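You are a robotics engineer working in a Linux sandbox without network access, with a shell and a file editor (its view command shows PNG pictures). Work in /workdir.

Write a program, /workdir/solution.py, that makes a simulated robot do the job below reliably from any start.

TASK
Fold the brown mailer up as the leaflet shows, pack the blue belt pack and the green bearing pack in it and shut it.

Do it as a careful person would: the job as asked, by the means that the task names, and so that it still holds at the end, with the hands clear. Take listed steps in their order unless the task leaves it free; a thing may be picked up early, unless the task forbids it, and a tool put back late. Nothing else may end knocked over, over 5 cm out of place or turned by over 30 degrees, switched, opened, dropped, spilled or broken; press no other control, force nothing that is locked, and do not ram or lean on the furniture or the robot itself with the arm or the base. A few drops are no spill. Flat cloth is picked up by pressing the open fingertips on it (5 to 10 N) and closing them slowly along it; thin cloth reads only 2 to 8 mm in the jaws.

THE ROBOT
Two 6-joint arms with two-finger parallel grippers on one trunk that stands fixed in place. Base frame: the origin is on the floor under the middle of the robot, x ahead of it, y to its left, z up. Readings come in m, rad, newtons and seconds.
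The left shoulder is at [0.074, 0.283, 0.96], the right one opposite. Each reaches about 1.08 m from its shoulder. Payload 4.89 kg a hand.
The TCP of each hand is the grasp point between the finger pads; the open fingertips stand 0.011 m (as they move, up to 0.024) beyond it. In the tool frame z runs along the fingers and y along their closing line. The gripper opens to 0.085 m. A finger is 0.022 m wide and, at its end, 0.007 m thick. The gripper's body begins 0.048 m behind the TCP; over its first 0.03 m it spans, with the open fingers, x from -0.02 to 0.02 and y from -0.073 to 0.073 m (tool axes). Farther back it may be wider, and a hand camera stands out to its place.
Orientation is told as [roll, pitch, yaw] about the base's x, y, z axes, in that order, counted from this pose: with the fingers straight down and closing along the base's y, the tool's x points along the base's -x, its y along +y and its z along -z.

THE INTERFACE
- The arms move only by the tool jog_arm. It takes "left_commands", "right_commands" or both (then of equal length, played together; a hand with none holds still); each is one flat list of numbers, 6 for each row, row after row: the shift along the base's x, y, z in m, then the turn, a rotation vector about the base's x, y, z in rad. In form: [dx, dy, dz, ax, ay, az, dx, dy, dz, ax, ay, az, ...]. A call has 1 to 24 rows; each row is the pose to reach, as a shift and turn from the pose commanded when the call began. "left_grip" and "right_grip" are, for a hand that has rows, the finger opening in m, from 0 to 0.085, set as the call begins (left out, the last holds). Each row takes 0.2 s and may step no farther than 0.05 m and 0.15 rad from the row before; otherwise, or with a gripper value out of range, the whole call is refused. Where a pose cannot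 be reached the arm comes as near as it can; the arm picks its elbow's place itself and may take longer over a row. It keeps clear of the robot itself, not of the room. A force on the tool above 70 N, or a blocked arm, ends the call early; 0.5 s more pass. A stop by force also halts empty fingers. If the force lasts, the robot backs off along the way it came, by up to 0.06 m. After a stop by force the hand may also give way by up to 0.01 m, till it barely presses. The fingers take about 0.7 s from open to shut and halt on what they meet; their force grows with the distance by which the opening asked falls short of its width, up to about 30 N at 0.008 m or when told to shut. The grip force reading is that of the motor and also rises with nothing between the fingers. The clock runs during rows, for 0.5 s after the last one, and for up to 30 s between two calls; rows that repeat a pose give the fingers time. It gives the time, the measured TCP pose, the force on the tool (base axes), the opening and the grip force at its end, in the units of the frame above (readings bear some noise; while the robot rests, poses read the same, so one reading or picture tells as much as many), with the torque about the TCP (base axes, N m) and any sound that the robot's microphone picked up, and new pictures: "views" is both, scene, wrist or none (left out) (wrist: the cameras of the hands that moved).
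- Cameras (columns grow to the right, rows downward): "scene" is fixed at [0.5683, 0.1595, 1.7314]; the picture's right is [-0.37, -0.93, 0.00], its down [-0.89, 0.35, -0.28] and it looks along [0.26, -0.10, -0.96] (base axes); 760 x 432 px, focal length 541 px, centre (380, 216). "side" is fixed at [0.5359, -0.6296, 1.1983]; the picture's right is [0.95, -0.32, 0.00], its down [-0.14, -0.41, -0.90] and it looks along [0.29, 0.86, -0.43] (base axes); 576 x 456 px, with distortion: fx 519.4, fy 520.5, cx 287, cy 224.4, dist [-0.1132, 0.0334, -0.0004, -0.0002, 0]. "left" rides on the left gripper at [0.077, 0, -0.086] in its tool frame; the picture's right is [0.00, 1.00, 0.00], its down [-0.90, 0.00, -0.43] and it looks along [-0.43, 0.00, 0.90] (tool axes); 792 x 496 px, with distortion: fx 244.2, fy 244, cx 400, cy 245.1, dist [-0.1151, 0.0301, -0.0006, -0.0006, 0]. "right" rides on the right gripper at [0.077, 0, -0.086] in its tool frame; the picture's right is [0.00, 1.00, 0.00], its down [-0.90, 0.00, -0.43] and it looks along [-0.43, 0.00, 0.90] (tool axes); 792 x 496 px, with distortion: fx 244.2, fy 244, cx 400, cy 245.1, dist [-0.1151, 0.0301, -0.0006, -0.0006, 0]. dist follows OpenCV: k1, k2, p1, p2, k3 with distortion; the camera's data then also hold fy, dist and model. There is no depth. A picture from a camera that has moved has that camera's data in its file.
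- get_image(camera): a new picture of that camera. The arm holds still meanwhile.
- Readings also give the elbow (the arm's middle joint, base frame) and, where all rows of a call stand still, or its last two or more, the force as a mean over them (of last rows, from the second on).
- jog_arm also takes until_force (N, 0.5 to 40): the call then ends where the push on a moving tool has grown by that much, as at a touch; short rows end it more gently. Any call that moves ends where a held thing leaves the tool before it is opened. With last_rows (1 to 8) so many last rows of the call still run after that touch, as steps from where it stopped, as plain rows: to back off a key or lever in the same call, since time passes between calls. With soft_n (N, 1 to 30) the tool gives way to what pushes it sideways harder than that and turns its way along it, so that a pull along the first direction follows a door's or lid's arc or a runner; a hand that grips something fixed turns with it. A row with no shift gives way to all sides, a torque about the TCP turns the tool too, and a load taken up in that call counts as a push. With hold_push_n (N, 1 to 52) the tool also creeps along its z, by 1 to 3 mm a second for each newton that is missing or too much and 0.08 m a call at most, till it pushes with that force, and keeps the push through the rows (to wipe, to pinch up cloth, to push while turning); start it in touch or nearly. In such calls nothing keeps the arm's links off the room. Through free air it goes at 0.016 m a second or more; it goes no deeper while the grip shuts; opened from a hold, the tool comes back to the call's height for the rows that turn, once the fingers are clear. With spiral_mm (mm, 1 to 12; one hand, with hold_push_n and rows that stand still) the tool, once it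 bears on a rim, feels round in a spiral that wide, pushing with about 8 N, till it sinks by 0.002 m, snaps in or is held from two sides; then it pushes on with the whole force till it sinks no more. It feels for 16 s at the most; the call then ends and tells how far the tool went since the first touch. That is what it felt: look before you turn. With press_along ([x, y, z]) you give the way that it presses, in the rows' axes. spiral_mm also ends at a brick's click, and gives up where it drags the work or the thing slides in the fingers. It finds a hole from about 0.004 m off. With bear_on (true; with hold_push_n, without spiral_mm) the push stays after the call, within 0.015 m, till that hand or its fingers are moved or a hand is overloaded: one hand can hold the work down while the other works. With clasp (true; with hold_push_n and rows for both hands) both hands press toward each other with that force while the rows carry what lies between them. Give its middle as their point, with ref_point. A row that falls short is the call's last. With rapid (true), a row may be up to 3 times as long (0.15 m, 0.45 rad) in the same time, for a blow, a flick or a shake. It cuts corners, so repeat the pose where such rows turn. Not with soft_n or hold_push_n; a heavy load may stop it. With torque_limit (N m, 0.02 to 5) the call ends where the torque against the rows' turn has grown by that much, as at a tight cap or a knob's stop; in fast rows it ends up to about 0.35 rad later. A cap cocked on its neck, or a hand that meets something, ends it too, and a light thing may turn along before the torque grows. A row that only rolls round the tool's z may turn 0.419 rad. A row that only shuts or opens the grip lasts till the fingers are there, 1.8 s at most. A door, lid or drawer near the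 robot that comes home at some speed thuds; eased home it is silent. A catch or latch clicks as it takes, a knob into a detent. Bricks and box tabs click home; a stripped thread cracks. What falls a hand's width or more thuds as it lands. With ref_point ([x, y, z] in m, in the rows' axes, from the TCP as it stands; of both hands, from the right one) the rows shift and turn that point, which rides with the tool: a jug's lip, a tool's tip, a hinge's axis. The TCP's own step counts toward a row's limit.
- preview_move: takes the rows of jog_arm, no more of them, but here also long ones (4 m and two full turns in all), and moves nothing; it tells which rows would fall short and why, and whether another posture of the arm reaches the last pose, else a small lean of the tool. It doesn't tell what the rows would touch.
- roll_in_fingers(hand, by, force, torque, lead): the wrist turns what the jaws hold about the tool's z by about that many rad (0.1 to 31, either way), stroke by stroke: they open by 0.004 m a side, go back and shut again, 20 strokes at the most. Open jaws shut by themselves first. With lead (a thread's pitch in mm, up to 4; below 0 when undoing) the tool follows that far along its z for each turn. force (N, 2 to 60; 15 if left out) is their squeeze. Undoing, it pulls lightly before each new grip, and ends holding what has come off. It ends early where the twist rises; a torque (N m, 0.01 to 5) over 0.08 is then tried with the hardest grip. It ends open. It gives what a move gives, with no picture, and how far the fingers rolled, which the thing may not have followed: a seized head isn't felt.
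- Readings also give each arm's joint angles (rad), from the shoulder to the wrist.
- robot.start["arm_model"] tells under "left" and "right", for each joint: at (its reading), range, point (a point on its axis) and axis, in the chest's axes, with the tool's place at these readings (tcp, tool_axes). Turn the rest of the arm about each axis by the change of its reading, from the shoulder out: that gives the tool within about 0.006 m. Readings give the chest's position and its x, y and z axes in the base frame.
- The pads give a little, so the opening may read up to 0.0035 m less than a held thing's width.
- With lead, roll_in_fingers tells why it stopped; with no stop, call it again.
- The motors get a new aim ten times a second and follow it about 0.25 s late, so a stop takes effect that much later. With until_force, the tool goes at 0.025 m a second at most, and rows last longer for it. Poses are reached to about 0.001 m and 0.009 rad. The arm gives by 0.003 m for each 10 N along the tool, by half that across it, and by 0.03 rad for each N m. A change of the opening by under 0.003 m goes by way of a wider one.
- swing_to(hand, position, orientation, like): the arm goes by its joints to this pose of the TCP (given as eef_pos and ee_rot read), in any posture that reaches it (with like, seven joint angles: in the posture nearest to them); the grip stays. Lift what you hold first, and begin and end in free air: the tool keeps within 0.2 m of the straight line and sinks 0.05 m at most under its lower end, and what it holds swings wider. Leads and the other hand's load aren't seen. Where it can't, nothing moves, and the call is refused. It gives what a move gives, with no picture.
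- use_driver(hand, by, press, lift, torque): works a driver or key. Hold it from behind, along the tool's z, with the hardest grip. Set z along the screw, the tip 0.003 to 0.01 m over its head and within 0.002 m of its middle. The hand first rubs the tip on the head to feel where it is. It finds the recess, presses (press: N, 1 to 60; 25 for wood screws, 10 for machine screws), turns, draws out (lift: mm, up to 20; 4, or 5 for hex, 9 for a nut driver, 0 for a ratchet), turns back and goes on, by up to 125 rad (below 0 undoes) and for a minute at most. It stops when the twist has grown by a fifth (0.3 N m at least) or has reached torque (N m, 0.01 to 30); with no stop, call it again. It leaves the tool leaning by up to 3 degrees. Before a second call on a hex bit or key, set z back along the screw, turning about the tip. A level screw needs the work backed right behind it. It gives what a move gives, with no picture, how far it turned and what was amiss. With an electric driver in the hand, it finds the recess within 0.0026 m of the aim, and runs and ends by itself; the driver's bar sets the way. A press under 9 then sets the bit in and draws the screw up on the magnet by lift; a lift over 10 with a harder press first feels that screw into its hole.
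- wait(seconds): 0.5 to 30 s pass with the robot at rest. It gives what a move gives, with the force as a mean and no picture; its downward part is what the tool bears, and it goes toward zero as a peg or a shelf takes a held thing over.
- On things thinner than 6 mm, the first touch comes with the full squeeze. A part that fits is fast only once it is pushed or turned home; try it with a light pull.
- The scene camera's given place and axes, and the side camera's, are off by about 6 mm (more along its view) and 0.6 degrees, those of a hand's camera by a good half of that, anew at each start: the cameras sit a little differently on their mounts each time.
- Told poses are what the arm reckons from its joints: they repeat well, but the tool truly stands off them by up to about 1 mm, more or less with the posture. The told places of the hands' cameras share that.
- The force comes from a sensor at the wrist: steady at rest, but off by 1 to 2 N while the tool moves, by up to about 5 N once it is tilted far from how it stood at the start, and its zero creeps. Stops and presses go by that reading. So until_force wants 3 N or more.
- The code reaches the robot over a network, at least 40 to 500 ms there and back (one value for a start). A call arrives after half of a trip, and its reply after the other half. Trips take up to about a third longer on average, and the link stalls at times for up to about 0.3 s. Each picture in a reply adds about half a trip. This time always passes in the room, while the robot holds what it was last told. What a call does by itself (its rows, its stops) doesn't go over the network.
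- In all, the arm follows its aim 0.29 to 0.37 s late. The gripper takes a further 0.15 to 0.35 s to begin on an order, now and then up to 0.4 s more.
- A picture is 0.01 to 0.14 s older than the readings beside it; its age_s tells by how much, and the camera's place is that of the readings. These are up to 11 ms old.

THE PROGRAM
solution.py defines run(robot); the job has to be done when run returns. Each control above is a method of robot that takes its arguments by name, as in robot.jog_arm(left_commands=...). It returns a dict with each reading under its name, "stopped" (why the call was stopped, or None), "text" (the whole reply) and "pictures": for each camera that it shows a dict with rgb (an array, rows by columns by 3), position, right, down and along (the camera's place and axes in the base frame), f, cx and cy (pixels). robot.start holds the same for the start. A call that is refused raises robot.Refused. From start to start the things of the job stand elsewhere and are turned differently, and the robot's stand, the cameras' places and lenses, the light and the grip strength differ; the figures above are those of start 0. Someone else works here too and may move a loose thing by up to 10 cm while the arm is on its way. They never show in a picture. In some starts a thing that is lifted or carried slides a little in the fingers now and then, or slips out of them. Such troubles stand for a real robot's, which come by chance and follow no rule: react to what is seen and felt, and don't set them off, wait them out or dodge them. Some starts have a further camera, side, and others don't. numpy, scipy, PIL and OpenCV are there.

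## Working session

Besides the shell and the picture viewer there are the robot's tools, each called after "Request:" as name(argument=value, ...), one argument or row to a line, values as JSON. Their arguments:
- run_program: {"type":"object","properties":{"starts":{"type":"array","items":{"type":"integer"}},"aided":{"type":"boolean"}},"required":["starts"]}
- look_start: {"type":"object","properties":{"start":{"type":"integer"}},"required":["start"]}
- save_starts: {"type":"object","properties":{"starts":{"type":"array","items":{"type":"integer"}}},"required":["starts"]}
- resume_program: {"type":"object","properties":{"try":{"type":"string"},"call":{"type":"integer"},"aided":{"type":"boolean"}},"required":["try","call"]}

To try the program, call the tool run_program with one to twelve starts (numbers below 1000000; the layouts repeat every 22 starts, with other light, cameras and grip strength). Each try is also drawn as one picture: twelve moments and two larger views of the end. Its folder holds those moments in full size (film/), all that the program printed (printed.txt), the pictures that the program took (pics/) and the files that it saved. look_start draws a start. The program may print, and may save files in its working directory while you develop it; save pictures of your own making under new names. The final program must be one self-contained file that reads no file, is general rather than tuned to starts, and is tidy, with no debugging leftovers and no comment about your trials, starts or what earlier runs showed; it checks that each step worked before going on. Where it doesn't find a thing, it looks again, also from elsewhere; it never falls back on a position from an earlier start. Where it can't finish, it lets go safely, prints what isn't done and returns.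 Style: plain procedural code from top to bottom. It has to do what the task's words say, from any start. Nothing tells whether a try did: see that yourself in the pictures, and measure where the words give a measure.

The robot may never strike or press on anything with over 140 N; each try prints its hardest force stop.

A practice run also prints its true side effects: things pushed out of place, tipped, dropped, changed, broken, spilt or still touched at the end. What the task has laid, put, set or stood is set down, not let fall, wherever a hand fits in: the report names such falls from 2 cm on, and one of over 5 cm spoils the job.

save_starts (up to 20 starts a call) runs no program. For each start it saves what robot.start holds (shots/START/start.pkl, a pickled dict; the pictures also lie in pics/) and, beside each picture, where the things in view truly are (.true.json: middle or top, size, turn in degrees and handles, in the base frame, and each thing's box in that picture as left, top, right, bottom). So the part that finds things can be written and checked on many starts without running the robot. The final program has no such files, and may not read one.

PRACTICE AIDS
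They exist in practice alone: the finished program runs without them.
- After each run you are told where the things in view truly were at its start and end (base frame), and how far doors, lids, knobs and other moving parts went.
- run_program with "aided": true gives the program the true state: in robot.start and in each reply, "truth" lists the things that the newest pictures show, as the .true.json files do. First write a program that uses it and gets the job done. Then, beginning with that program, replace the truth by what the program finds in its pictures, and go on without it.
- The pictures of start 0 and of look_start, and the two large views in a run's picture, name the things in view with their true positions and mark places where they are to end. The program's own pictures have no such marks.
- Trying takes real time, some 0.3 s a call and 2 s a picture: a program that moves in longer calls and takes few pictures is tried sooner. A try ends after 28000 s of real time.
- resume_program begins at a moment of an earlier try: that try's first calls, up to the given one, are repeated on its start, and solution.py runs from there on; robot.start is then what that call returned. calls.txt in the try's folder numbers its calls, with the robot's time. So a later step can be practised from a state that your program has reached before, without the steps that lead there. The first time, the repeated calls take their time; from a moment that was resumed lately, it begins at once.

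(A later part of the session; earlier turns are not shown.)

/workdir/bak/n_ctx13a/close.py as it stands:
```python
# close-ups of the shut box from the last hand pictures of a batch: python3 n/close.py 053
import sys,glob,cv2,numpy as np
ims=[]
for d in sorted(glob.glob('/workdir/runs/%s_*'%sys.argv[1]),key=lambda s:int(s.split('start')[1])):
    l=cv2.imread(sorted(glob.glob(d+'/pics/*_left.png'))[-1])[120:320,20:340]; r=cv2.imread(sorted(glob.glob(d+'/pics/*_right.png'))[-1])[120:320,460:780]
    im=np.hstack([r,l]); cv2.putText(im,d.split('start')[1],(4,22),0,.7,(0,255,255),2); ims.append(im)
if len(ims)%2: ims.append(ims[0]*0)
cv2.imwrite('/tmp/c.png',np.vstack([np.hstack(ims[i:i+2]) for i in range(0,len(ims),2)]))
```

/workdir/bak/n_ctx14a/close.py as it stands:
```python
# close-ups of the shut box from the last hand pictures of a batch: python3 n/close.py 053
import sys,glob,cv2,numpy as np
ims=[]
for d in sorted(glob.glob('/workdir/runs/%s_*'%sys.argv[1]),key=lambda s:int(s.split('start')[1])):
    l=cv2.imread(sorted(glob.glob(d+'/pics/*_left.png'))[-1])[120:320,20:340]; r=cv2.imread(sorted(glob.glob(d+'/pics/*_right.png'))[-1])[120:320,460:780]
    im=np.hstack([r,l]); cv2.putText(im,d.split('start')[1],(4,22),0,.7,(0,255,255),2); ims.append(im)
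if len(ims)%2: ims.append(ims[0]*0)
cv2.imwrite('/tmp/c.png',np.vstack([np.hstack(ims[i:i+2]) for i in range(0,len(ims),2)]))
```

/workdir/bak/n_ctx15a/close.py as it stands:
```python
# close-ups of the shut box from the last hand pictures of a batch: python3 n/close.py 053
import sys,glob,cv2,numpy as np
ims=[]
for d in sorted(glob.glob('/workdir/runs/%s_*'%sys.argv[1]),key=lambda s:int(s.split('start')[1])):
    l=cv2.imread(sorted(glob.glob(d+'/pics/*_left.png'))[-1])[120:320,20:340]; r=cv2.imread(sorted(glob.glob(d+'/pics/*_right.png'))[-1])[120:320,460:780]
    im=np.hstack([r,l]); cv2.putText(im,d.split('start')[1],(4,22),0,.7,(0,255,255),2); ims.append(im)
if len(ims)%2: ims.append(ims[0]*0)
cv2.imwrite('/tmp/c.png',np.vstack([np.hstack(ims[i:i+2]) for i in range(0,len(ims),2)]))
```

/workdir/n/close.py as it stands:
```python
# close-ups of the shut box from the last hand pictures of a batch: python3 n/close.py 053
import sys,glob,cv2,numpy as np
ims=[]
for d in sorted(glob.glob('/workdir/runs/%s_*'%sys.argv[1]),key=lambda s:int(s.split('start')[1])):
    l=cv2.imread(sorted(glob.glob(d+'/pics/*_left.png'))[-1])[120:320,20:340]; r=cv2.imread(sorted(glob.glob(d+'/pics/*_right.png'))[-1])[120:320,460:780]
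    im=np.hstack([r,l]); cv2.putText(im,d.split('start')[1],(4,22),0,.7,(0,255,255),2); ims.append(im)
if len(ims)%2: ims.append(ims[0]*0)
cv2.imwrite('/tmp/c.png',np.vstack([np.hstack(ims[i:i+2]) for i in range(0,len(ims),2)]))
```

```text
truly, parts that move: brown mailer left inner wall turns from 90 (shut) to 0 (open) degrees: 0 at the start, 0 to 109.2 on the way, 87.8 at the end; brown mailer left front ear turns from 90 (shut) to 0 (open) degrees: -0 at the start, -20.6 to 161.7 on the way, 89.5 at the end; brown mailer left wall top turns from 90 (shut) to 0 (open) degrees: 0 at the start, 0 to 94 on the way, 91.5 at the end; brown mailer left outer wall turns from 90 (shut) to 0 (open) degrees: -0 at the start, -0 to 90.3 on the way, 89.5 at the end; brown mailer right front ear turns from 90 (shut) to 0 (open) degrees: -0 at the start, -20.6 to 156.6 on the way, 89.5 at the end; brown mailer right inner wall turns from 90 (shut) to 0 (open) degrees: 0 at the start, 0 to 109.8 on the way, 86.2 at the end; brown mailer right wall top turns from 90 (shut) to 0 (open) degrees: 0 at the start, 0 to 95.8 on the way, 93.1 at the end; brown mailer right outer wall turns from 90 (shut) to 0 (open) degrees: -0 at the start, -0 to 90.4 on the way, 89.5 at the end
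The mailer is folded, packed and shut.

start 180: the program ran to its end; ended at 455 s after 239 calls; force stops 0; side effects: none; picture: runs/074_start180/film.png
truly, at the start (base frame, m): brown mailer middle [0.764, 0.074, 0.741], turned -125.0 degrees; blue belt pack middle [0.756, 0.306, 0.748], turned -144.0 degrees; brown mailer inside top [0.767, 0.072, 0.743], turned -125.0 degrees; green bearing pack middle [0.841, -0.225, 0.748], turned -141.0 degrees; brown mailer front wall middle [0.694, 0.124, 0.741], turned to 0.0 degrees (shut 90.0, open 0.0); brown mailer left front ear middle [0.762, 0.217, 0.741], turned to -0.0 degrees (shut 90.0, open 0.0); brown mailer right front ear middle [0.629, 0.029, 0.741], turned to -0.0 degrees (shut 90.0, open 0.0); brown mailer left outer wall middle [0.835, 0.174, 0.741], turned to -0.0 degrees (shut 90.0, open 0.0); brown mailer left wall top middle [0.853, 0.201, 0.741], turned to 0.0 degrees (shut 90.0, open 0.0); brown mailer right outer wall middle [0.693, -0.026, 0.741], turned to -0.0 degrees (shut 90.0, open 0.0); brown mailer left inner wall middle [0.872, 0.227, 0.741], turned to 0.0 degrees (shut 90.0, open 0.0); brown mailer right wall top middle [0.675, -0.052, 0.741], turned to 0.0 degrees (shut 90.0, open 0.0)
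truly, at the end (base frame, m): brown mailer middle [0.674, 0.076, 0.741], turned -89.0 degrees; blue belt pack middle [0.701, 0.077, 0.751], turned -89.0 degrees; brown mailer inside top [0.678, 0.076, 0.743], turned -89.0 degrees; green bearing pack middle [0.651, 0.075, 0.751], turned -88.0 degrees; brown mailer left wall top middle [0.672, 0.167, 0.8], turned to 87.4 degrees (shut 90.0, open 0.0); brown mailer right wall top middle [0.675, -0.014, 0.8], turned to 88.0 degrees (shut 90.0, open 0.0); brown mailer left outer wall middle [0.672, 0.17, 0.771], turned to 89.5 degrees (shut 90.0, open 0.0); brown mailer right outer wall middle [0.675, -0.017, 0.771], turned to 89.5 degrees (shut 90.0, open 0.0); brown mailer left lid wing middle [0.672, 0.158, 0.776], turned to 90.3 degrees (shut 90.0, open 0.0); brown mailer left inner wall middle [0.672, 0.163, 0.771], turned to 91.9 degrees (shut 90.0, open 0.0); brown mailer right lid wing middle [0.675, -0.006, 0.776], turned to 88.9 degrees (shut 90.0, open 0.0); brown mailer left front ear middle [0.637, 0.166, 0.772], turned to 89.4 degrees (shut 90.0, open 0.0); brown mailer left back ear middle [0.703, 0.167, 0.769], turned to 89.5 degrees (shut 90.0, open 0.0); brown mailer right inner wall middle [0.675, -0.01, 0.771], turned to 91.3 degrees (shut 90.0, open 0.0); brown mailer right front ear middle [0.641, -0.014, 0.772], turned to 89.4 degrees (shut 90.0, open 0.0); brown mailer right back ear middle [0.706, -0.013, 0.769], turned to 89.5 degrees (shut 90.0, open 0.0)
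truly, parts that move: brown mailer front wall turns from 90 (shut) to 0 (open) degrees: 0 at the start, -0.9 to 139.7 on the way, 84.1 at the end; brown mailer left front ear turns from 90 (shut) to 0 (open) degrees: -0 at the start, -11.4 to 159.8 on the way, 89.4 at the end; brown mailer right front ear turns from 90 (shut) to 0 (open) degrees: -0 at the start, -11.4 to 157.5 on the way, 89.4 at the end; brown mailer left outer wall turns from 90 (shut) to 0 (open) degrees: -0 at the start, -0 to 90.4 on the way, 89.5 at the end; brown mailer left wall top turns from 90 (shut) to 0 (open) degrees: 0 at the start, 0 to 90 on the way, 87.4 at the end; brown mailer right outer wall turns from 90 (shut) to 0 (open) degrees: -0 at the start, -0.5 to 90.4 on the way, 89.5 at the end; brown mailer left inner wall turns from 90 (shut) to 0 (open) degrees: 0 at the start, 0 to 118 on the way, 91.9 at the end; brown mailer right wall top turns from 90 (shut) to 0 (open) degrees: 0 at the start, 0 to 89.8 on the way, 88 at the end
The mailer is folded, packed and shut.

start 181: the program ran to its end; ended at 528 s after 277 calls; force stops 0; side effects: none; picture: runs/074_start181/film.png
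truly, at the start (base frame, m): brown mailer middle [0.722, 0.198, 0.741], turned -109.0 degrees; blue belt pack middle [0.972, 0.399, 0.748], turned 59.0 degrees; brown mailer inside top [0.725, 0.197, 0.743], turned -109.0 degrees; green bearing pack middle [0.895, -0.048, 0.748], turned -104.0 degrees; brown mailer left front ear middle [0.681, 0.335, 0.741], turned to -0.0 degrees (shut 90.0, open 0.0); brown mailer left inner wall middle [0.784, 0.374, 0.741], turned to 0.0 degrees (shut 90.0, open 0.0); green cloth middle [0.738, -0.299, 0.755], its own corners [[0.784, -0.255, 0.741], [0.672, -0.286, 0.741], [0.655, -0.357, 0.741], [0.863, -0.326, 0.741]], 30% lying open; brown mailer left wall top middle [0.773, 0.345, 0.741], turned to 0.0 degrees (shut 90.0, open 0.0); brown mailer right inner wall middle [0.659, 0.023, 0.741], turned to 0.0 degrees (shut 90.0, open 0.0); brown mailer left outer wall middle [0.762, 0.314, 0.741], turned to -0.0 degrees (shut 90.0, open 0.0); brown mailer front wall middle [0.641, 0.227, 0.741], turned to 0.0 degrees (shut 90.0, open 0.0); brown mailer right wall top middle [0.67, 0.052, 0.741], turned to 0.0 degrees (shut 90.0, open 0.0); purple dusting nozzle middle [0.902, -0.205, 0.779], turned -90.0 degrees; brown mailer right outer wall middle [0.681, 0.083, 0.741], turned to -0.0 degrees (shut 90.0, open 0.0); brown mailer right back ear middle [0.763, 0.062, 0.741], turned to 0.0 degrees (shut 90.0, open 0.0); brown mailer right front ear middle [0.604, 0.118, 0.741], turned to -0.0 degrees (shut 90.0, open 0.0)
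truly, at the end (base frame, m): brown mailer middle [0.671, 0.159, 0.741], turned -87.0 degrees; blue belt pack middle [0.7, 0.161, 0.751], turned 93.0 degrees; brown mailer inside top [0.675, 0.159, 0.743], turned -87.0 degrees; green bearing pack middle [0.648, 0.157, 0.751], turned -87.0 degrees; brown mailer left wall top middle [0.667, 0.249, 0.8], turned to 87.2 degrees (shut 90.0, open 0.0); brown mailer right wall top middle [0.675, 0.068, 0.8], turned to 88.7 degrees (shut 90.0, open 0.0); brown mailer left outer wall middle [0.667, 0.252, 0.771], turned to 89.5 degrees (shut 90.0, open 0.0); brown mailer right outer wall middle [0.675, 0.065, 0.771], turned to 89.5 degrees (shut 90.0, open 0.0); brown mailer left lid wing middle [0.667, 0.241, 0.776], turned to 88.9 degrees (shut 90.0, open 0.0); brown mailer left inner wall middle [0.667, 0.245, 0.771], turned to 92.0 degrees (shut 90.0, open 0.0); brown mailer right lid wing middle [0.675, 0.077, 0.776], turned to 89.9 degrees (shut 90.0, open 0.0); brown mailer left front ear middle [0.632, 0.247, 0.772], turned to 89.4 degrees (shut 90.0, open 0.0); brown mailer left back ear middle [0.698, 0.25, 0.769], turned to 89.5 degrees (shut 90.0, open 0.0); brown mailer right inner wall middle [0.675, 0.072, 0.771], turned to 90.6 degrees (shut 90.0, open 0.0); brown mailer right front ear middle [0.641, 0.067, 0.772], turned to 89.4 degrees (shut 90.0, open 0.0); brown mailer right back ear middle [0.706, 0.07, 0.769], turned to 89.5 degrees (shut 90.0, open 0.0)
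truly, parts that move: brown mailer left front ear turns from 90 (shut) to 0 (open) degrees: -0 at the start, -21.5 to 160.7 on the way, 89.4 at the end; brown mailer left inner wall turns from 90 (shut) to 0 (open) degrees: 0 at the start, 0 to 113.4 on the way, 92 at the end; brown mailer left wall top turns from 90 (shut) to 0 (open) degrees: 0 at the start, 0 to 90.3 on the way, 87.2 at the end; brown mailer right inner wall turns from 90 (shut) to 0 (open) degrees: 0 at the start, 0 to 109 on the way, 90.6 at the end; brown mailer left outer wall turns from 90 (shut) to 0 (open) degrees: -0 at the start, -0 to 90.4 on the way, 89.5 at the end; brown mailer front wall turns from 90 (shut) to 0 (open) degrees: 0 at the start, -0.9 to 143.1 on the way, 84.2 at the end; brown mailer right wall top turns from 90 (shut) to 0 (open) degrees: 0 at the start, 0 to 91.2 on the way, 88.7 at the end; brown mailer right outer wall turns from 90 (shut) to 0 (open) degrees: -0 at the start, -0.5 to 90.4 on the way, 89.5 at the end
The mailer is folded, packed and shut.

start 182: the program ran to its end; ended at 513 s after 251 calls; force stops 0; side effects: none; picture: runs/074_start182/film.png
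truly, at the start (base frame, m): brown mailer middle [0.778, 0.12, 0.741], turned -123.0 degrees; blue belt pack middle [0.935, 0.309, 0.748], turned -29.0 degrees; brown mailer inside top [0.781, 0.118, 0.743], turned -123.0 degrees; green bearing pack middle [0.941, -0.15, 0.748], turned 115.0 degrees; purple dusting nozzle middle [0.902, -0.355, 0.779], turned -90.0 degrees; green cloth middle [0.738, -0.449, 0.755], its own corners [[0.784, -0.405, 0.741], [0.672, -0.436, 0.741], [0.655, -0.507, 0.741], [0.863, -0.476, 0.741]], 30% lying open; brown mailer right inner wall middle [0.677, -0.037, 0.741], turned to 0.0 degrees (shut 90.0, open 0.0); brown mailer right wall top middle [0.694, -0.01, 0.741], turned to 0.0 degrees (shut 90.0, open 0.0); brown mailer right back ear middle [0.787, -0.022, 0.741], turned to 0.0 degrees (shut 90.0, open 0.0); brown mailer right lid wing middle [0.866, -0.059, 0.741], turned to 0.0 degrees (shut 90.0, open 0.0); white narrow nozzle middle [0.902, -0.445, 0.782], turned -90.0 degrees; black slim nozzle middle [0.997, -0.355, 0.815], turned -90.0 degrees; brown mailer right outer wall middle [0.712, 0.017, 0.741], turned to -0.0 degrees (shut 90.0, open 0.0); brown mailer front wall middle [0.706, 0.166, 0.741], turned to 0.0 degrees (shut 90.0, open 0.0); brown mailer left front ear middle [0.769, 0.262, 0.741], turned to -0.0 degrees (shut 90.0, open 0.0); blue upholstery nozzle middle [0.997, -0.445, 0.786], turned -90.0 degrees
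truly, at the end (base frame, m): brown mailer middle [0.677, 0.087, 0.741], turned -89.0 degrees; blue belt pack middle [0.707, 0.087, 0.751], turned -89.0 degrees; brown mailer inside top [0.681, 0.087, 0.743], turned -89.0 degrees; green bearing pack middle [0.655, 0.086, 0.751], turned 91.0 degrees; brown mailer left wall top middle [0.676, 0.177, 0.8], turned to 88.2 degrees (shut 90.0, open 0.0); brown mailer right wall top middle [0.678, -0.003, 0.8], turned to 89.4 degrees (shut 90.0, open 0.0); brown mailer left outer wall middle [0.676, 0.181, 0.771], turned to 89.5 degrees (shut 90.0, open 0.0); brown mailer right outer wall middle [0.678, -0.007, 0.771], turned to 89.5 degrees (shut 90.0, open 0.0); brown mailer left lid wing middle [0.676, 0.168, 0.776], turned to 92.0 degrees (shut 90.0, open 0.0); brown mailer left inner wall middle [0.676, 0.173, 0.771], turned to 91.1 degrees (shut 90.0, open 0.0); brown mailer left back ear middle [0.707, 0.178, 0.769], turned to 89.5 degrees (shut 90.0, open 0.0); brown mailer right lid wing middle [0.679, 0.005, 0.776], turned to 90.6 degrees (shut 90.0, open 0.0); brown mailer left front ear middle [0.642, 0.177, 0.772], turned to 89.4 degrees (shut 90.0, open 0.0); brown mailer right inner wall middle [0.678, 0.001, 0.771], turned to 89.9 degrees (shut 90.0, open 0.0); brown mailer right front ear middle [0.644, -0.004, 0.772], turned to 89.4 degrees (shut 90.0, open 0.0); brown mailer right back ear middle [0.709, -0.003, 0.769], turned to 89.5 degrees (shut 90.0, open 0.0)
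truly, parts that move: brown mailer right inner wall turns from 90 (shut) to 0 (open) degrees: 0 at the start, 0 to 109.6 on the way, 89.9 at the end; brown mailer right wall top turns from 90 (shut) to 0 (open) degrees: 0 at the start, 0 to 92 on the way, 89.4 at the end; brown mailer right back ear turns from 90 (shut) to 0 (open) degrees: 0 at the start, -14.7 to 160.2 on the way, 89.5 at the end; brown mailer right lid wing turns from 90 (shut) to 0 (open) degrees: 0 at the start, 0 to 171.9 on the way, 90.6 at the end; brown mailer right outer wall turns from 90 (shut) to 0 (open) degrees: -0 at the start, -0 to 90.4 on the way, 89.5 at the end; brown mailer front wall turns from 90 (shut) to 0 (open) degrees: 0 at the start, -0.9 to 145.6 on the way, 84.3 at the end; brown mailer left front ear turns from 90 (shut) to 0 (open) degrees: -0 at the start, -27.8 to 157.3 on the way, 89.4 at the end; brown mailer right front ear turns from 90 (shut) to 0 (open) degrees: -0 at the start, -27.8 to 153.5 on the way, 89.4 at the end
The mailer is folded, packed and shut.

start 183: the program ran to its end; ended at 492 s after 238 calls; force stops 0; side effects: none; picture: runs/074_start183/film.png
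truly, at the start (base frame, m): brown mailer middle [0.751, 0.106, 0.741], turned -95.0 degrees; blue belt pack middle [0.933, 0.372, 0.748], turned -41.0 degrees; brown mailer inside top [0.755, 0.106, 0.743], turned -95.0 degrees; green bearing pack middle [0.914, -0.151, 0.748], turned 3.0 degrees; brown mailer left front ear middle [0.677, 0.228, 0.741], turned to -0.0 degrees (shut 90.0, open 0.0); brown mailer left inner wall middle [0.767, 0.292, 0.741], turned to 0.0 degrees (shut 90.0, open 0.0); brown mailer left wall top middle [0.764, 0.261, 0.741], turned to 0.0 degrees (shut 90.0, open 0.0); brown mailer left outer wall middle [0.761, 0.228, 0.741], turned to -0.0 degrees (shut 90.0, open 0.0); brown mailer right inner wall middle [0.735, -0.08, 0.741], turned to 0.0 degrees (shut 90.0, open 0.0); brown mailer front wall middle [0.666, 0.114, 0.741], turned to 0.0 degrees (shut 90.0, open 0.0); brown mailer left back ear middle [0.845, 0.213, 0.741], turned to 0.0 degrees (shut 90.0, open 0.0); brown mailer right front ear middle [0.657, -0.001, 0.741], turned to -0.0 degrees (shut 90.0, open 0.0); brown mailer right wall top middle [0.738, -0.048, 0.741], turned to 0.0 degrees (shut 90.0, open 0.0); green cloth middle [0.738, -0.399, 0.755], its own corners [[0.784, -0.355, 0.741], [0.672, -0.386, 0.741], [0.655, -0.457, 0.741], [0.863, -0.426, 0.741]], 30% lying open; brown mailer right outer wall middle [0.74, -0.016, 0.741], turned to -0.0 degrees (shut 90.0, open 0.0); purple dusting nozzle middle [0.902, -0.305, 0.779], turned -90.0 degrees
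truly, at the end (base frame, m): brown mailer middle [0.676, 0.116, 0.741], turned -89.0 degrees; blue belt pack middle [0.706, 0.117, 0.751], turned -89.0 degrees; brown mailer inside top [0.68, 0.116, 0.743], turned -89.0 degrees; green bearing pack middle [0.654, 0.118, 0.751], turned 91.0 degrees; brown mailer right wall top middle [0.678, 0.026, 0.799], turned to 92.0 degrees (shut 90.0, open 0.0); brown mailer left wall top middle [0.675, 0.206, 0.799], turned to 91.1 degrees (shut 90.0, open 0.0); brown mailer right outer wall middle [0.678, 0.022, 0.771], turned to 89.5 degrees (shut 90.0, open 0.0); brown mailer left outer wall middle [0.675, 0.209, 0.771], turned to 89.5 degrees (shut 90.0, open 0.0); brown mailer left lid wing middle [0.675, 0.198, 0.776], turned to 89.2 degrees (shut 90.0, open 0.0); brown mailer right lid wing middle [0.678, 0.035, 0.776], turned to 91.6 degrees (shut 90.0, open 0.0); brown mailer right inner wall middle [0.678, 0.03, 0.771], turned to 87.3 degrees (shut 90.0, open 0.0); brown mailer left inner wall middle [0.675, 0.202, 0.771], turned to 88.2 degrees (shut 90.0, open 0.0); brown mailer left back ear middle [0.706, 0.207, 0.769], turned to 89.5 degrees (shut 90.0, open 0.0); brown mailer right front ear middle [0.644, 0.025, 0.771], turned to 89.4 degrees (shut 90.0, open 0.0); brown mailer right back ear middle [0.709, 0.026, 0.769], turned to 89.5 degrees (shut 90.0, open 0.0); brown mailer left front ear middle [0.64, 0.205, 0.771], turned to 89.5 degrees (shut 90.0, open 0.0)
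truly, parts that move: brown mailer left front ear turns from 90 (shut) to 0 (open) degrees: -0 at the start, -24 to 156 on the way, 89.5 at the end; brown mailer left inner wall turns from 90 (shut) to 0 (open) degrees: 0 at the start, 0 to 120.3 on the way, 88.2 at the end; brown mailer left wall top turns from 90 (shut) to 0 (open) degrees: 0 at the start, 0 to 93.5 on the way, 91.1 at the end; brown mailer left outer wall turns from 90 (shut) to 0 (open) degrees: -0 at the start, -0 to 90.5 on the way, 89.5 at the end; brown mailer right inner wall turns from 90 (shut) to 0 (open) degrees: 0 at the start, 0 to 108.6 on the way, 87.3 at the end; brown mailer front wall turns from 90 (shut) to 0 (open) degrees: 0 at the start, -1 to 143.9 on the way, 84.9 at the end; brown mailer left back ear turns from 90 (shut) to 0 (open) degrees: 0 at the start, -18.3 to 160 on the way, 89.5 at the end; brown mailer right front ear turns from 90 (shut) to 0 (open) degrees: -0 at the start, -24 to 155.3 on the way, 89.4 at the end
The mailer is folded, packed and shut.
```

```bash
cd /workdir; cp solution.py bak/final_d.py; R=$(ls runs | tail -1 | cut -c1-3); echo $R; for d in runs/${R}_*; do echo $d $(cat $d/printed.txt) $(tail -1 $d/calls.txt); done; python3 n/close.py $R
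```

```text
074
runs/074_start172 The mailer is folded, packed and shut. 251 488.8 s get_image
runs/074_start173 The mailer is folded, packed and shut. 270 535.2 s get_image
runs/074_start174 The mailer is folded, packed and shut. 252 491.5 s get_image
runs/074_start175 The mailer is folded, packed and shut. 250 475.0 s get_image
runs/074_start176 The mailer is folded, packed and shut. 238 550.5 s get_image
runs/074_start177 The mailer is folded, packed and shut. 235 541.3 s get_image
runs/074_start178 The mailer is folded, packed and shut. 254 575.2 s get_image
runs/074_start179 The mailer is folded, packed and shut. 236 481.6 s get_image
runs/074_start180 The mailer is folded, packed and shut. 239 454.9 s get_image
runs/074_start181 The mailer is folded, packed and shut. 277 527.7 s get_image
runs/074_start182 The mailer is folded, packed and shut. 251 513.2 s get_image
runs/074_start183 The mailer is folded, packed and shut. 238 492.4 s get_image
```

View /tmp/c.png

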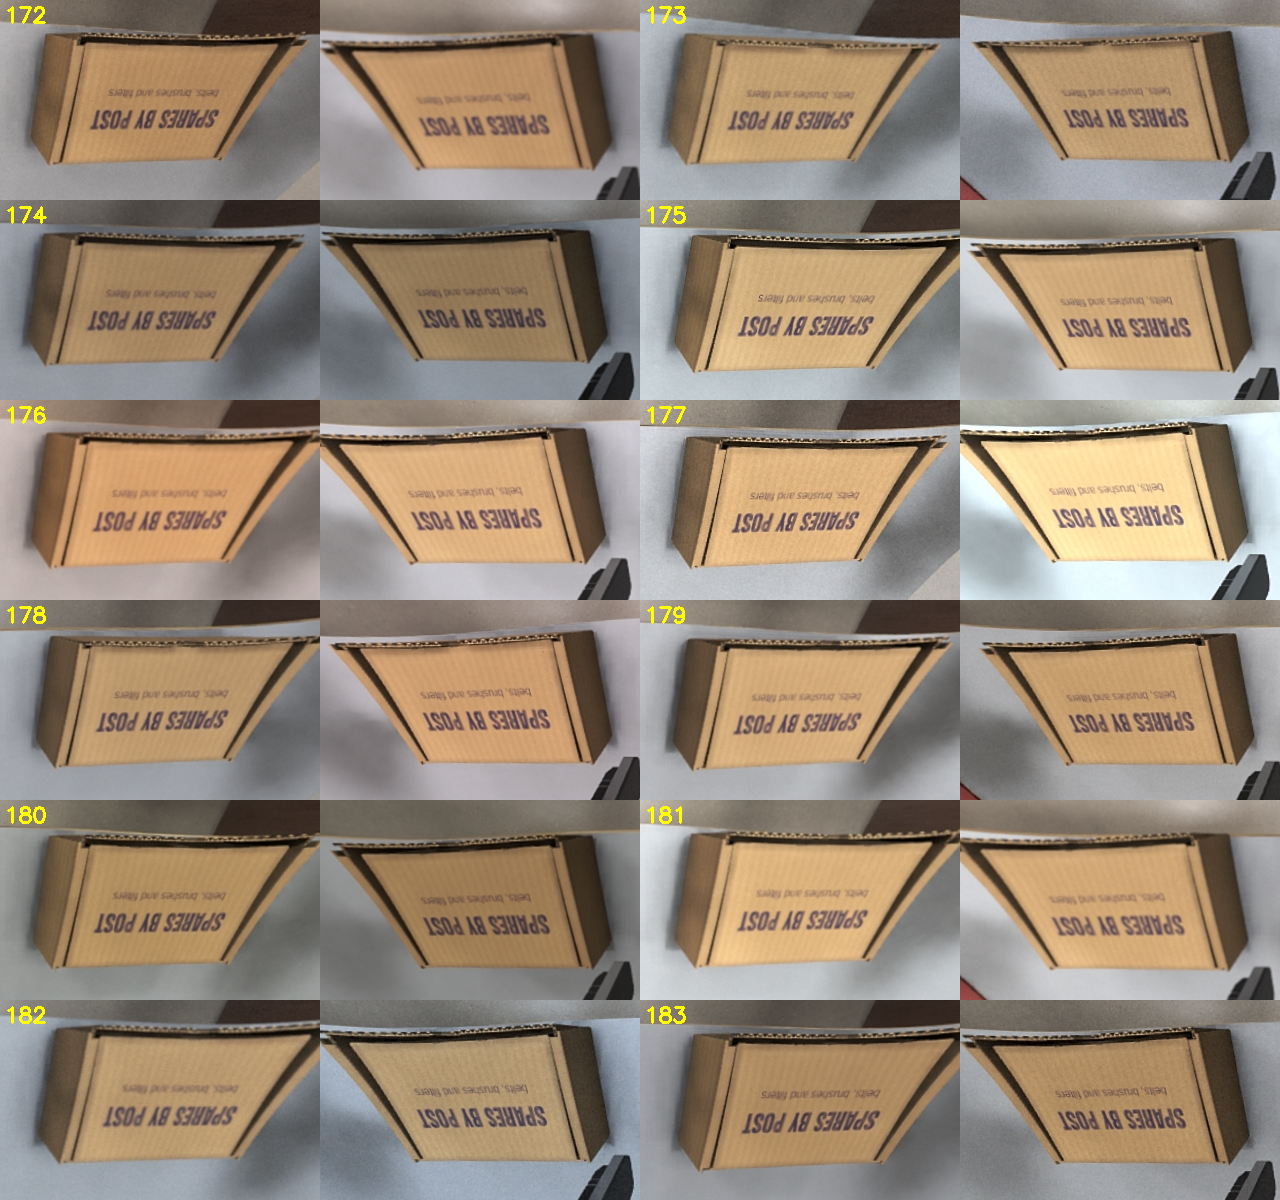

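Request:
run_program(
  starts=[184,185,186,187,188,189,190,191,192,193],
)

```text
start 184: the program ran to its end; ended at 595 s after 252 calls; force stops 0; side effects: none; picture: runs/075_start184/film.png
truly, at the start (base frame, m): brown mailer middle [0.727, 0.124, 0.741], turned -66.0 degrees; blue belt pack middle [0.843, 0.401, 0.748], turned 65.0 degrees; brown mailer inside top [0.731, 0.125, 0.743], turned -66.0 degrees; green bearing pack middle [0.976, 0.019, 0.748], turned -65.0 degrees; brown mailer right front ear middle [0.696, -0.015, 0.741], turned to -0.0 degrees (shut 90.0, open 0.0); brown mailer left inner wall middle [0.652, 0.295, 0.741], turned to 0.0 degrees (shut 90.0, open 0.0); brown mailer left wall top middle [0.665, 0.266, 0.741], turned to 0.0 degrees (shut 90.0, open 0.0); brown mailer left outer wall middle [0.678, 0.236, 0.741], turned to -0.0 degrees (shut 90.0, open 0.0); brown mailer left front ear middle [0.604, 0.195, 0.741], turned to -0.0 degrees (shut 90.0, open 0.0); green cloth middle [0.738, -0.349, 0.755], its own corners [[0.784, -0.305, 0.741], [0.672, -0.336, 0.741], [0.655, -0.407, 0.741], [0.863, -0.376, 0.741]], 30% lying open; brown mailer front wall middle [0.649, 0.09, 0.741], turned to 0.0 degrees (shut 90.0, open 0.0); brown mailer right inner wall middle [0.802, -0.047, 0.741], turned to 0.0 degrees (shut 90.0, open 0.0); brown mailer right wall top middle [0.789, -0.018, 0.741], turned to 0.0 degrees (shut 90.0, open 0.0); brown mailer left back ear middle [0.758, 0.263, 0.741], turned to 0.0 degrees (shut 90.0, open 0.0); brown mailer right outer wall middle [0.776, 0.011, 0.741], turned to -0.0 degrees (shut 90.0, open 0.0); purple dusting nozzle middle [0.902, -0.255, 0.779], turned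 -90.0 degrees
truly, at the end (base frame, m): brown mailer middle [0.681, 0.163, 0.741], turned -88.0 degrees; blue belt pack middle [0.707, 0.165, 0.751], turned 93.0 degrees; brown mailer inside top [0.685, 0.163, 0.743], turned -88.0 degrees; green bearing pack middle [0.658, 0.161, 0.751], turned -87.0 degrees; brown mailer right wall top middle [0.684, 0.073, 0.799], turned to 92.6 degrees (shut 90.0, open 0.0); brown mailer left wall top middle [0.677, 0.253, 0.799], turned to 92.2 degrees (shut 90.0, open 0.0); brown mailer right outer wall middle [0.685, 0.069, 0.771], turned to 89.5 degrees (shut 90.0, open 0.0); brown mailer left outer wall middle [0.677, 0.256, 0.771], turned to 89.5 degrees (shut 90.0, open 0.0); brown mailer right lid wing middle [0.684, 0.082, 0.776], turned to 93.2 degrees (shut 90.0, open 0.0); brown mailer right inner wall middle [0.684, 0.077, 0.771], turned to 86.7 degrees (shut 90.0, open 0.0); brown mailer right front ear middle [0.651, 0.071, 0.771], turned to 89.5 degrees (shut 90.0, open 0.0); brown mailer right back ear middle [0.715, 0.074, 0.769], turned to 89.5 degrees (shut 90.0, open 0.0); brown mailer left lid wing middle [0.678, 0.244, 0.776], turned to 91.3 degrees (shut 90.0, open 0.0); brown mailer left inner wall middle [0.677, 0.249, 0.771], turned to 87.1 degrees (shut 90.0, open 0.0); brown mailer left front ear middle [0.644, 0.252, 0.771], turned to 89.5 degrees (shut 90.0, open 0.0); brown mailer left back ear middle [0.708, 0.254, 0.769], turned to 89.5 degrees (shut 90.0, open 0.0)
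truly, parts that move: brown mailer right front ear turns from 90 (shut) to 0 (open) degrees: -0 at the start, -21.8 to 157.5 on the way, 89.5 at the end; brown mailer left inner wall turns from 90 (shut) to 0 (open) degrees: 0 at the start, 0 to 109.3 on the way, 87.1 at the end; brown mailer left wall top turns from 90 (shut) to 0 (open) degrees: 0 at the start, 0 to 98.7 on the way, 92.2 at the end; brown mailer left outer wall turns from 90 (shut) to 0 (open) degrees: -0 at the start, -0 to 90.4 on the way, 89.5 at the end; brown mailer left front ear turns from 90 (shut) to 0 (open) degrees: -0 at the start, -21.8 to 158.6 on the way, 89.5 at the end; brown mailer front wall turns from 90 (shut) to 0 (open) degrees: 0 at the start, -1 to 142.9 on the way, 86.8 at the end; brown mailer right inner wall turns from 90 (shut) to 0 (open) degrees: 0 at the start, 0 to 109.9 on the way, 86.7 at the end; brown mailer right wall top turns from 90 (shut) to 0 (open) degrees: 0 at the start, 0 to 98.1 on the way, 92.6 at the end
The mailer is folded, packed and shut.

start 185: the program ran to its end; ended at 658 s after 273 calls; force stops 0; side effects: none; picture: runs/075_start185/film.png
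truly, at the start (base frame, m): brown mailer middle [0.621, 0.149, 0.741], turned 31.0 degrees; blue belt pack middle [0.287, 0.276, 0.748], turned -105.0 degrees; brown mailer inside top [0.619, 0.152, 0.743], turned 31.0 degrees; green bearing pack middle [0.871, 0.414, 0.748], turned -163.0 degrees; brown mailer left front ear middle [0.566, 0.018, 0.741], turned to -0.0 degrees (shut 90.0, open 0.0); brown mailer left outer wall middle [0.516, 0.086, 0.741], turned to -0.0 degrees (shut 90.0, open 0.0); brown mailer left wall top middle [0.488, 0.069, 0.741], turned to 0.0 degrees (shut 90.0, open 0.0); brown mailer left inner wall middle [0.461, 0.053, 0.741], turned to 0.0 degrees (shut 90.0, open 0.0); mailer leaflet middle [0.58, 0.52, 0.883], turned 0.0 degrees; brown mailer front wall middle [0.665, 0.076, 0.741], turned to 0.0 degrees (shut 90.0, open 0.0); brown mailer left back ear middle [0.48, 0.162, 0.741], turned to 0.0 degrees (shut 90.0, open 0.0); brown mailer back wall middle [0.577, 0.222, 0.741], turned to -0.0 degrees (shut 90.0, open 0.0); brown mailer tuck flap middle [0.493, 0.363, 0.741], turned to -0.0 degrees (shut 90.0, open 0.0); brown mailer right front ear middle [0.763, 0.136, 0.741], turned to -0.0 degrees (shut 90.0, open 0.0); brown mailer lid middle [0.534, 0.294, 0.741], turned to -0.0 degrees (shut 90.0, open 0.0); brown mailer right outer wall middle [0.726, 0.212, 0.741], turned to -0.0 degrees (shut 90.0, open 0.0)
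truly, at the end (base frame, m): brown mailer middle [0.614, 0.111, 0.741], turned -89.0 degrees; blue belt pack middle [0.642, 0.113, 0.751], turned -90.0 degrees; brown mailer inside top [0.618, 0.111, 0.743], turned -89.0 degrees; green bearing pack middle [0.591, 0.112, 0.751], turned -90.0 degrees; brown mailer left wall top middle [0.613, 0.201, 0.8], turned to 89.9 degrees (shut 90.0, open 0.0); brown mailer right wall top middle [0.615, 0.021, 0.8], turned to 90.3 degrees (shut 90.0, open 0.0); brown mailer left outer wall middle [0.613, 0.205, 0.771], turned to 89.5 degrees (shut 90.0, open 0.0); brown mailer right outer wall middle [0.615, 0.018, 0.771], turned to 89.5 degrees (shut 90.0, open 0.0); brown mailer left lid wing middle [0.613, 0.193, 0.776], turned to 91.4 degrees (shut 90.0, open 0.0); brown mailer left inner wall middle [0.613, 0.198, 0.771], turned to 89.4 degrees (shut 90.0, open 0.0); brown mailer right front ear middle [0.581, 0.021, 0.771], turned to 89.6 degrees (shut 90.0, open 0.0); brown mailer right lid wing middle [0.616, 0.03, 0.776], turned to 91.7 degrees (shut 90.0, open 0.0); brown mailer right inner wall middle [0.615, 0.025, 0.771], turned to 89.0 degrees (shut 90.0, open 0.0); brown mailer left back ear middle [0.644, 0.202, 0.769], turned to 89.5 degrees (shut 90.0, open 0.0); brown mailer left front ear middle [0.579, 0.201, 0.771], turned to 89.4 degrees (shut 90.0, open 0.0); brown mailer right back ear middle [0.646, 0.022, 0.769], turned to 89.5 degrees (shut 90.0, open 0.0)
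truly, parts that move: brown mailer left front ear turns from 90 (shut) to 0 (open) degrees: -0 at the start, -23.5 to 155.7 on the way, 89.4 at the end; brown mailer left outer wall turns from 90 (shut) to 0 (open) degrees: -0 at the start, -0 to 90.4 on the way, 89.5 at the end; brown mailer left wall top turns from 90 (shut) to 0 (open) degrees: 0 at the start, 0 to 92 on the way, 89.9 at the end; brown mailer left inner wall turns from 90 (shut) to 0 (open) degrees: 0 at the start, 0 to 109.6 on the way, 89.4 at the end; brown mailer front wall turns from 90 (shut) to 0 (open) degrees: 0 at the start, -1.1 to 143.5 on the way, 84.5 at the end; brown mailer left back ear turns from 90 (shut) to 0 (open) degrees: 0 at the start, -7.4 to 157.6 on the way, 89.5 at the end; brown mailer back wall turns from 90 (shut) to 0 (open) degrees: -0 at the start, -0.6 to 138.6 on the way, 91.3 at the end; brown mailer tuck flap turns from 90 (shut) to 0 (open) degrees: -0 at the start, -0 to 118.3 on the way, 88.4 at the end
The mailer is folded, packed and shut.

start 186: the program ran to its end; ended at 595 s after 271 calls; force stops 0; side effects: none; picture: runs/075_start186/film.png
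truly, at the start (base frame, m): brown mailer middle [0.734, 0.095, 0.741], turned -89.0 degrees; blue belt pack middle [0.884, 0.345, 0.748], turned -12.0 degrees; brown mailer inside top [0.738, 0.095, 0.743], turned -89.0 degrees; green bearing pack middle [0.975, -0.192, 0.748], turned 111.0 degrees; brown mailer left front ear middle [0.648, 0.208, 0.741], turned to -0.0 degrees (shut 90.0, open 0.0); green cloth middle [0.738, -0.449, 0.755], its own corners [[0.784, -0.405, 0.741], [0.672, -0.436, 0.741], [0.655, -0.507, 0.741], [0.863, -0.476, 0.741]], 30% lying open; brown mailer left inner wall middle [0.731, 0.281, 0.741], turned to 0.0 degrees (shut 90.0, open 0.0); purple dusting nozzle middle [0.902, -0.355, 0.779], turned -90.0 degrees; brown mailer left wall top middle [0.731, 0.249, 0.741], turned to 0.0 degrees (shut 90.0, open 0.0); brown mailer right inner wall middle [0.738, -0.092, 0.741], turned to 0.0 degrees (shut 90.0, open 0.0); brown mailer left outer wall middle [0.732, 0.217, 0.741], turned to -0.0 degrees (shut 90.0, open 0.0); brown mailer right wall top middle [0.737, -0.06, 0.741], turned to 0.0 degrees (shut 90.0, open 0.0); white narrow nozzle middle [0.902, -0.445, 0.782], turned -90.0 degrees; brown mailer front wall middle [0.649, 0.093, 0.741], turned to 0.0 degrees (shut 90.0, open 0.0); brown mailer right outer wall middle [0.737, -0.028, 0.741], turned to -0.0 degrees (shut 90.0, open 0.0); brown mailer right front ear middle [0.653, -0.022, 0.741], turned to -0.0 degrees (shut 90.0, open 0.0)
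truly, at the end (base frame, m): brown mailer middle [0.684, 0.079, 0.741], turned -88.0 degrees; blue belt pack middle [0.714, 0.084, 0.751], turned -88.0 degrees; brown mailer inside top [0.688, 0.08, 0.743], turned -88.0 degrees; green bearing pack middle [0.658, 0.08, 0.751], turned 91.0 degrees; brown mailer right wall top middle [0.686, -0.011, 0.799], turned to 91.0 degrees (shut 90.0, open 0.0); brown mailer left wall top middle [0.681, 0.17, 0.8], turned to 90.4 degrees (shut 90.0, open 0.0); brown mailer right outer wall middle [0.686, -0.014, 0.771], turned to 89.5 degrees (shut 90.0, open 0.0); brown mailer left outer wall middle [0.681, 0.173, 0.771], turned to 89.5 degrees (shut 90.0, open 0.0); brown mailer left lid wing middle [0.682, 0.161, 0.776], turned to 89.8 degrees (shut 90.0, open 0.0); brown mailer right lid wing middle [0.686, -0.002, 0.776], turned to 92.5 degrees (shut 90.0, open 0.0); brown mailer right inner wall middle [0.686, -0.007, 0.771], turned to 88.2 degrees (shut 90.0, open 0.0); brown mailer left inner wall middle [0.681, 0.166, 0.771], turned to 88.9 degrees (shut 90.0, open 0.0); brown mailer right front ear middle [0.652, -0.012, 0.771], turned to 89.4 degrees (shut 90.0, open 0.0); brown mailer left front ear middle [0.647, 0.169, 0.771], turned to 89.4 degrees (shut 90.0, open 0.0); brown mailer right back ear middle [0.717, -0.01, 0.769], turned to 89.5 degrees (shut 90.0, open 0.0); brown mailer left back ear middle [0.712, 0.17, 0.769], turned to 89.5 degrees (shut 90.0, open 0.0)
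truly, parts that move: brown mailer left front ear turns from 90 (shut) to 0 (open) degrees: -0 at the start, -17.9 to 158.8 on the way, 89.4 at the end; brown mailer left inner wall turns from 90 (shut) to 0 (open) degrees: 0 at the start, 0 to 110.7 on the way, 88.9 at the end; brown mailer left wall top turns from 90 (shut) to 0 (open) degrees: 0 at the start, 0 to 93 on the way, 90.4 at the end; brown mailer right inner wall turns from 90 (shut) to 0 (open) degrees: 0 at the start, 0 to 109.4 on the way, 88.2 at the end; brown mailer left outer wall turns from 90 (shut) to 0 (open) degrees: -0 at the start, -0 to 90.3 on the way, 89.5 at the end; brown mailer right wall top turns from 90 (shut) to 0 (open) degrees: 0 at the start, 0 to 93.6 on the way, 91 at the end; brown mailer front wall turns from 90 (shut) to 0 (open) degrees: 0 at the start, -1.1 to 142.1 on the way, 84.7 at the end; brown mailer right outer wall turns from 90 (shut) to 0 (open) degrees: -0 at the start, -0 to 90.4 on the way, 89.5 at the end
The mailer is folded, packed and shut.

start 187: the program ran to its end; ended at 501 s after 250 calls; force stops 0; side effects: none; picture: runs/075_start187/film.png
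truly, at the start (base frame, m): brown mailer middle [0.759, 0.139, 0.741], turned -90.0 degrees; blue belt pack middle [0.844, 0.421, 0.748], turned -76.0 degrees; brown mailer inside top [0.763, 0.139, 0.743], turned -90.0 degrees; green bearing pack middle [0.917, -0.093, 0.748], turned -117.0 degrees; brown mailer right front ear middle [0.675, 0.024, 0.741], turned to -0.0 degrees (shut 90.0, open 0.0); brown mailer right inner wall middle [0.759, -0.048, 0.741], turned to 0.0 degrees (shut 90.0, open 0.0); brown mailer right wall top middle [0.759, -0.016, 0.741], turned to 0.0 degrees (shut 90.0, open 0.0); brown mailer right outer wall middle [0.759, 0.016, 0.741], turned to -0.0 degrees (shut 90.0, open 0.0); green cloth middle [0.738, -0.349, 0.755], its own corners [[0.784, -0.305, 0.741], [0.672, -0.336, 0.741], [0.655, -0.407, 0.741], [0.863, -0.376, 0.741]], 30% lying open; brown mailer left front ear middle [0.675, 0.254, 0.741], turned to -0.0 degrees (shut 90.0, open 0.0); brown mailer left inner wall middle [0.759, 0.326, 0.741], turned to 0.0 degrees (shut 90.0, open 0.0); brown mailer left wall top middle [0.759, 0.294, 0.741], turned to 0.0 degrees (shut 90.0, open 0.0); purple dusting nozzle middle [0.902, -0.255, 0.779], turned -90.0 degrees; brown mailer front wall middle [0.674, 0.139, 0.741], turned to 0.0 degrees (shut 90.0, open 0.0); brown mailer right back ear middle [0.843, 0.024, 0.741], turned to 0.0 degrees (shut 90.0, open 0.0); brown mailer left outer wall middle [0.759, 0.261, 0.741], turned to -0.0 degrees (shut 90.0, open 0.0)
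truly, at the end (base frame, m): brown mailer middle [0.677, 0.16, 0.741], turned -88.0 degrees; blue belt pack middle [0.703, 0.158, 0.751], turned -88.0 degrees; brown mailer inside top [0.681, 0.16, 0.743], turned -88.0 degrees; green bearing pack middle [0.656, 0.16, 0.751], turned -89.0 degrees; brown mailer left wall top middle [0.674, 0.25, 0.799], turned to 91.1 degrees (shut 90.0, open 0.0); brown mailer right wall top middle [0.68, 0.07, 0.799], turned to 92.5 degrees (shut 90.0, open 0.0); brown mailer left outer wall middle [0.674, 0.253, 0.771], turned to 89.5 degrees (shut 90.0, open 0.0); brown mailer right outer wall middle [0.68, 0.066, 0.771], turned to 89.5 degrees (shut 90.0, open 0.0); brown mailer left lid wing middle [0.674, 0.242, 0.776], turned to 89.9 degrees (shut 90.0, open 0.0); brown mailer right lid wing middle [0.68, 0.078, 0.776], turned to 89.3 degrees (shut 90.0, open 0.0); brown mailer left inner wall middle [0.674, 0.246, 0.771], turned to 88.2 degrees (shut 90.0, open 0.0); brown mailer right inner wall middle [0.68, 0.073, 0.771], turned to 86.8 degrees (shut 90.0, open 0.0); brown mailer right front ear middle [0.646, 0.069, 0.771], turned to 89.5 degrees (shut 90.0, open 0.0); brown mailer left front ear middle [0.64, 0.249, 0.771], turned to 89.5 degrees (shut 90.0, open 0.0); brown mailer left back ear middle [0.705, 0.251, 0.769], turned to 89.5 degrees (shut 90.0, open 0.0); brown mailer right back ear middle [0.711, 0.071, 0.769], turned to 89.5 degrees (shut 90.0, open 0.0)
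truly, parts that move: brown mailer right front ear turns from 90 (shut) to 0 (open) degrees: -0 at the start, -16.7 to 157.2 on the way, 89.5 at the end; brown mailer right inner wall turns from 90 (shut) to 0 (open) degrees: 0 at the start, 0 to 108.9 on the way, 86.8 at the end; brown mailer right wall top turns from 90 (shut) to 0 (open) degrees: 0 at the start, 0 to 97.3 on the way, 92.5 at the end; brown mailer right outer wall turns from 90 (shut) to 0 (open) degrees: -0 at the start, -0 to 90.4 on the way, 89.5 at the end; brown mailer left front ear turns from 90 (shut) to 0 (open) degrees: -0 at the start, -16.7 to 160.2 on the way, 89.5 at the end; brown mailer left inner wall turns from 90 (shut) to 0 (open) degrees: 0 at the start, 0 to 109.6 on the way, 88.2 at the end; brown mailer left wall top turns from 90 (shut) to 0 (open) degrees: 0 at the start, 0 to 93.4 on the way, 91.1 at the end; brown mailer front wall turns from 90 (shut) to 0 (open) degrees: 0 at the start, -0.8 to 141.2 on the way, 85.3 at the end
The mailer is folded, packed and shut.

start 188: the program ran to its end; ended at 624 s after 284 calls; force stops 0; side effects: none; picture: runs/075_start188/film.png
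truly, at the start (base frame, m): brown mailer middle [0.603, 0.123, 0.741], turned -2.0 degrees; blue belt pack middle [0.333, 0.224, 0.748], turned 170.0 degrees; brown mailer inside top [0.603, 0.127, 0.743], turned -2.0 degrees; green bearing pack middle [0.798, 0.315, 0.748], turned -20.0 degrees; brown mailer front wall middle [0.6, 0.038, 0.741], turned to 0.0 degrees (shut 90.0, open 0.0); brown mailer left front ear middle [0.485, 0.044, 0.741], turned to -0.0 degrees (shut 90.0, open 0.0); brown mailer right front ear middle [0.715, 0.035, 0.741], turned to -0.0 degrees (shut 90.0, open 0.0); mailer leaflet middle [0.58, 0.52, 0.883], turned 0.0 degrees; brown mailer left outer wall middle [0.481, 0.128, 0.741], turned to -0.0 degrees (shut 90.0, open 0.0); brown mailer left wall top middle [0.448, 0.129, 0.741], turned to 0.0 degrees (shut 90.0, open 0.0); brown mailer left lid wing middle [0.506, 0.298, 0.741], turned to 0.0 degrees (shut 90.0, open 0.0); brown mailer left inner wall middle [0.417, 0.13, 0.741], turned to 0.0 degrees (shut 90.0, open 0.0); brown mailer right outer wall middle [0.725, 0.119, 0.741], turned to -0.0 degrees (shut 90.0, open 0.0); brown mailer left back ear middle [0.491, 0.212, 0.741], turned to 0.0 degrees (shut 90.0, open 0.0); brown mailer right wall top middle [0.758, 0.118, 0.741], turned to 0.0 degrees (shut 90.0, open 0.0); brown mailer tuck flap middle [0.612, 0.373, 0.741], turned to -0.0 degrees (shut 90.0, open 0.0)
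truly, at the end (base frame, m): brown mailer middle [0.623, 0.11, 0.741], turned -90.0 degrees; blue belt pack middle [0.65, 0.109, 0.751], turned 89.0 degrees; brown mailer inside top [0.627, 0.11, 0.743], turned -90.0 degrees; green bearing pack middle [0.592, 0.11, 0.751], turned 89.0 degrees; brown mailer left wall top middle [0.624, 0.201, 0.8], turned to 88.5 degrees (shut 90.0, open 0.0); brown mailer right wall top middle [0.623, 0.02, 0.8], turned to 89.1 degrees (shut 90.0, open 0.0); brown mailer left outer wall middle [0.624, 0.204, 0.771], turned to 89.5 degrees (shut 90.0, open 0.0); brown mailer right outer wall middle [0.623, 0.017, 0.771], turned to 89.5 degrees (shut 90.0, open 0.0); brown mailer left lid wing middle [0.624, 0.192, 0.776], turned to 90.8 degrees (shut 90.0, open 0.0); brown mailer left inner wall middle [0.624, 0.197, 0.771], turned to 90.8 degrees (shut 90.0, open 0.0); brown mailer left front ear middle [0.589, 0.201, 0.772], turned to 89.4 degrees (shut 90.0, open 0.0); brown mailer right lid wing middle [0.623, 0.029, 0.776], turned to 90.6 degrees (shut 90.0, open 0.0); brown mailer right front ear middle [0.589, 0.02, 0.772], turned to 89.4 degrees (shut 90.0, open 0.0); brown mailer right inner wall middle [0.623, 0.024, 0.771], turned to 90.2 degrees (shut 90.0, open 0.0); brown mailer left back ear middle [0.655, 0.2, 0.769], turned to 89.5 degrees (shut 90.0, open 0.0); brown mailer right back ear middle [0.654, 0.02, 0.769], turned to 89.5 degrees (shut 90.0, open 0.0)
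truly, parts that move: brown mailer front wall turns from 90 (shut) to 0 (open) degrees: 0 at the start, -0.9 to 142.2 on the way, 84.2 at the end; brown mailer left front ear turns from 90 (shut) to 0 (open) degrees: -0 at the start, -18.3 to 158.1 on the way, 89.4 at the end; brown mailer right front ear turns from 90 (shut) to 0 (open) degrees: -0 at the start, -18.3 to 165.3 on the way, 89.4 at the end; brown mailer left outer wall turns from 90 (shut) to 0 (open) degrees: -0 at the start, -0 to 90.4 on the way, 89.5 at the end; brown mailer left wall top turns from 90 (shut) to 0 (open) degrees: 0 at the start, 0 to 90.6 on the way, 88.5 at the end; brown mailer left lid wing turns from 90 (shut) to 0 (open) degrees: 0 at the start, 0 to 172 on the way, 90.8 at the end; brown mailer left inner wall turns from 90 (shut) to 0 (open) degrees: 0 at the start, 0 to 119.8 on the way, 90.8 at the end; brown mailer right outer wall turns from 90 (shut) to 0 (open) degrees: -0 at the start, -0.3 to 90.4 on the way, 89.5 at the end
The mailer is folded, packed and shut.

start 189: the program ran to its end; ended at 514 s after 262 calls; force stops 0; side effects: none; picture: runs/075_start189/film.png
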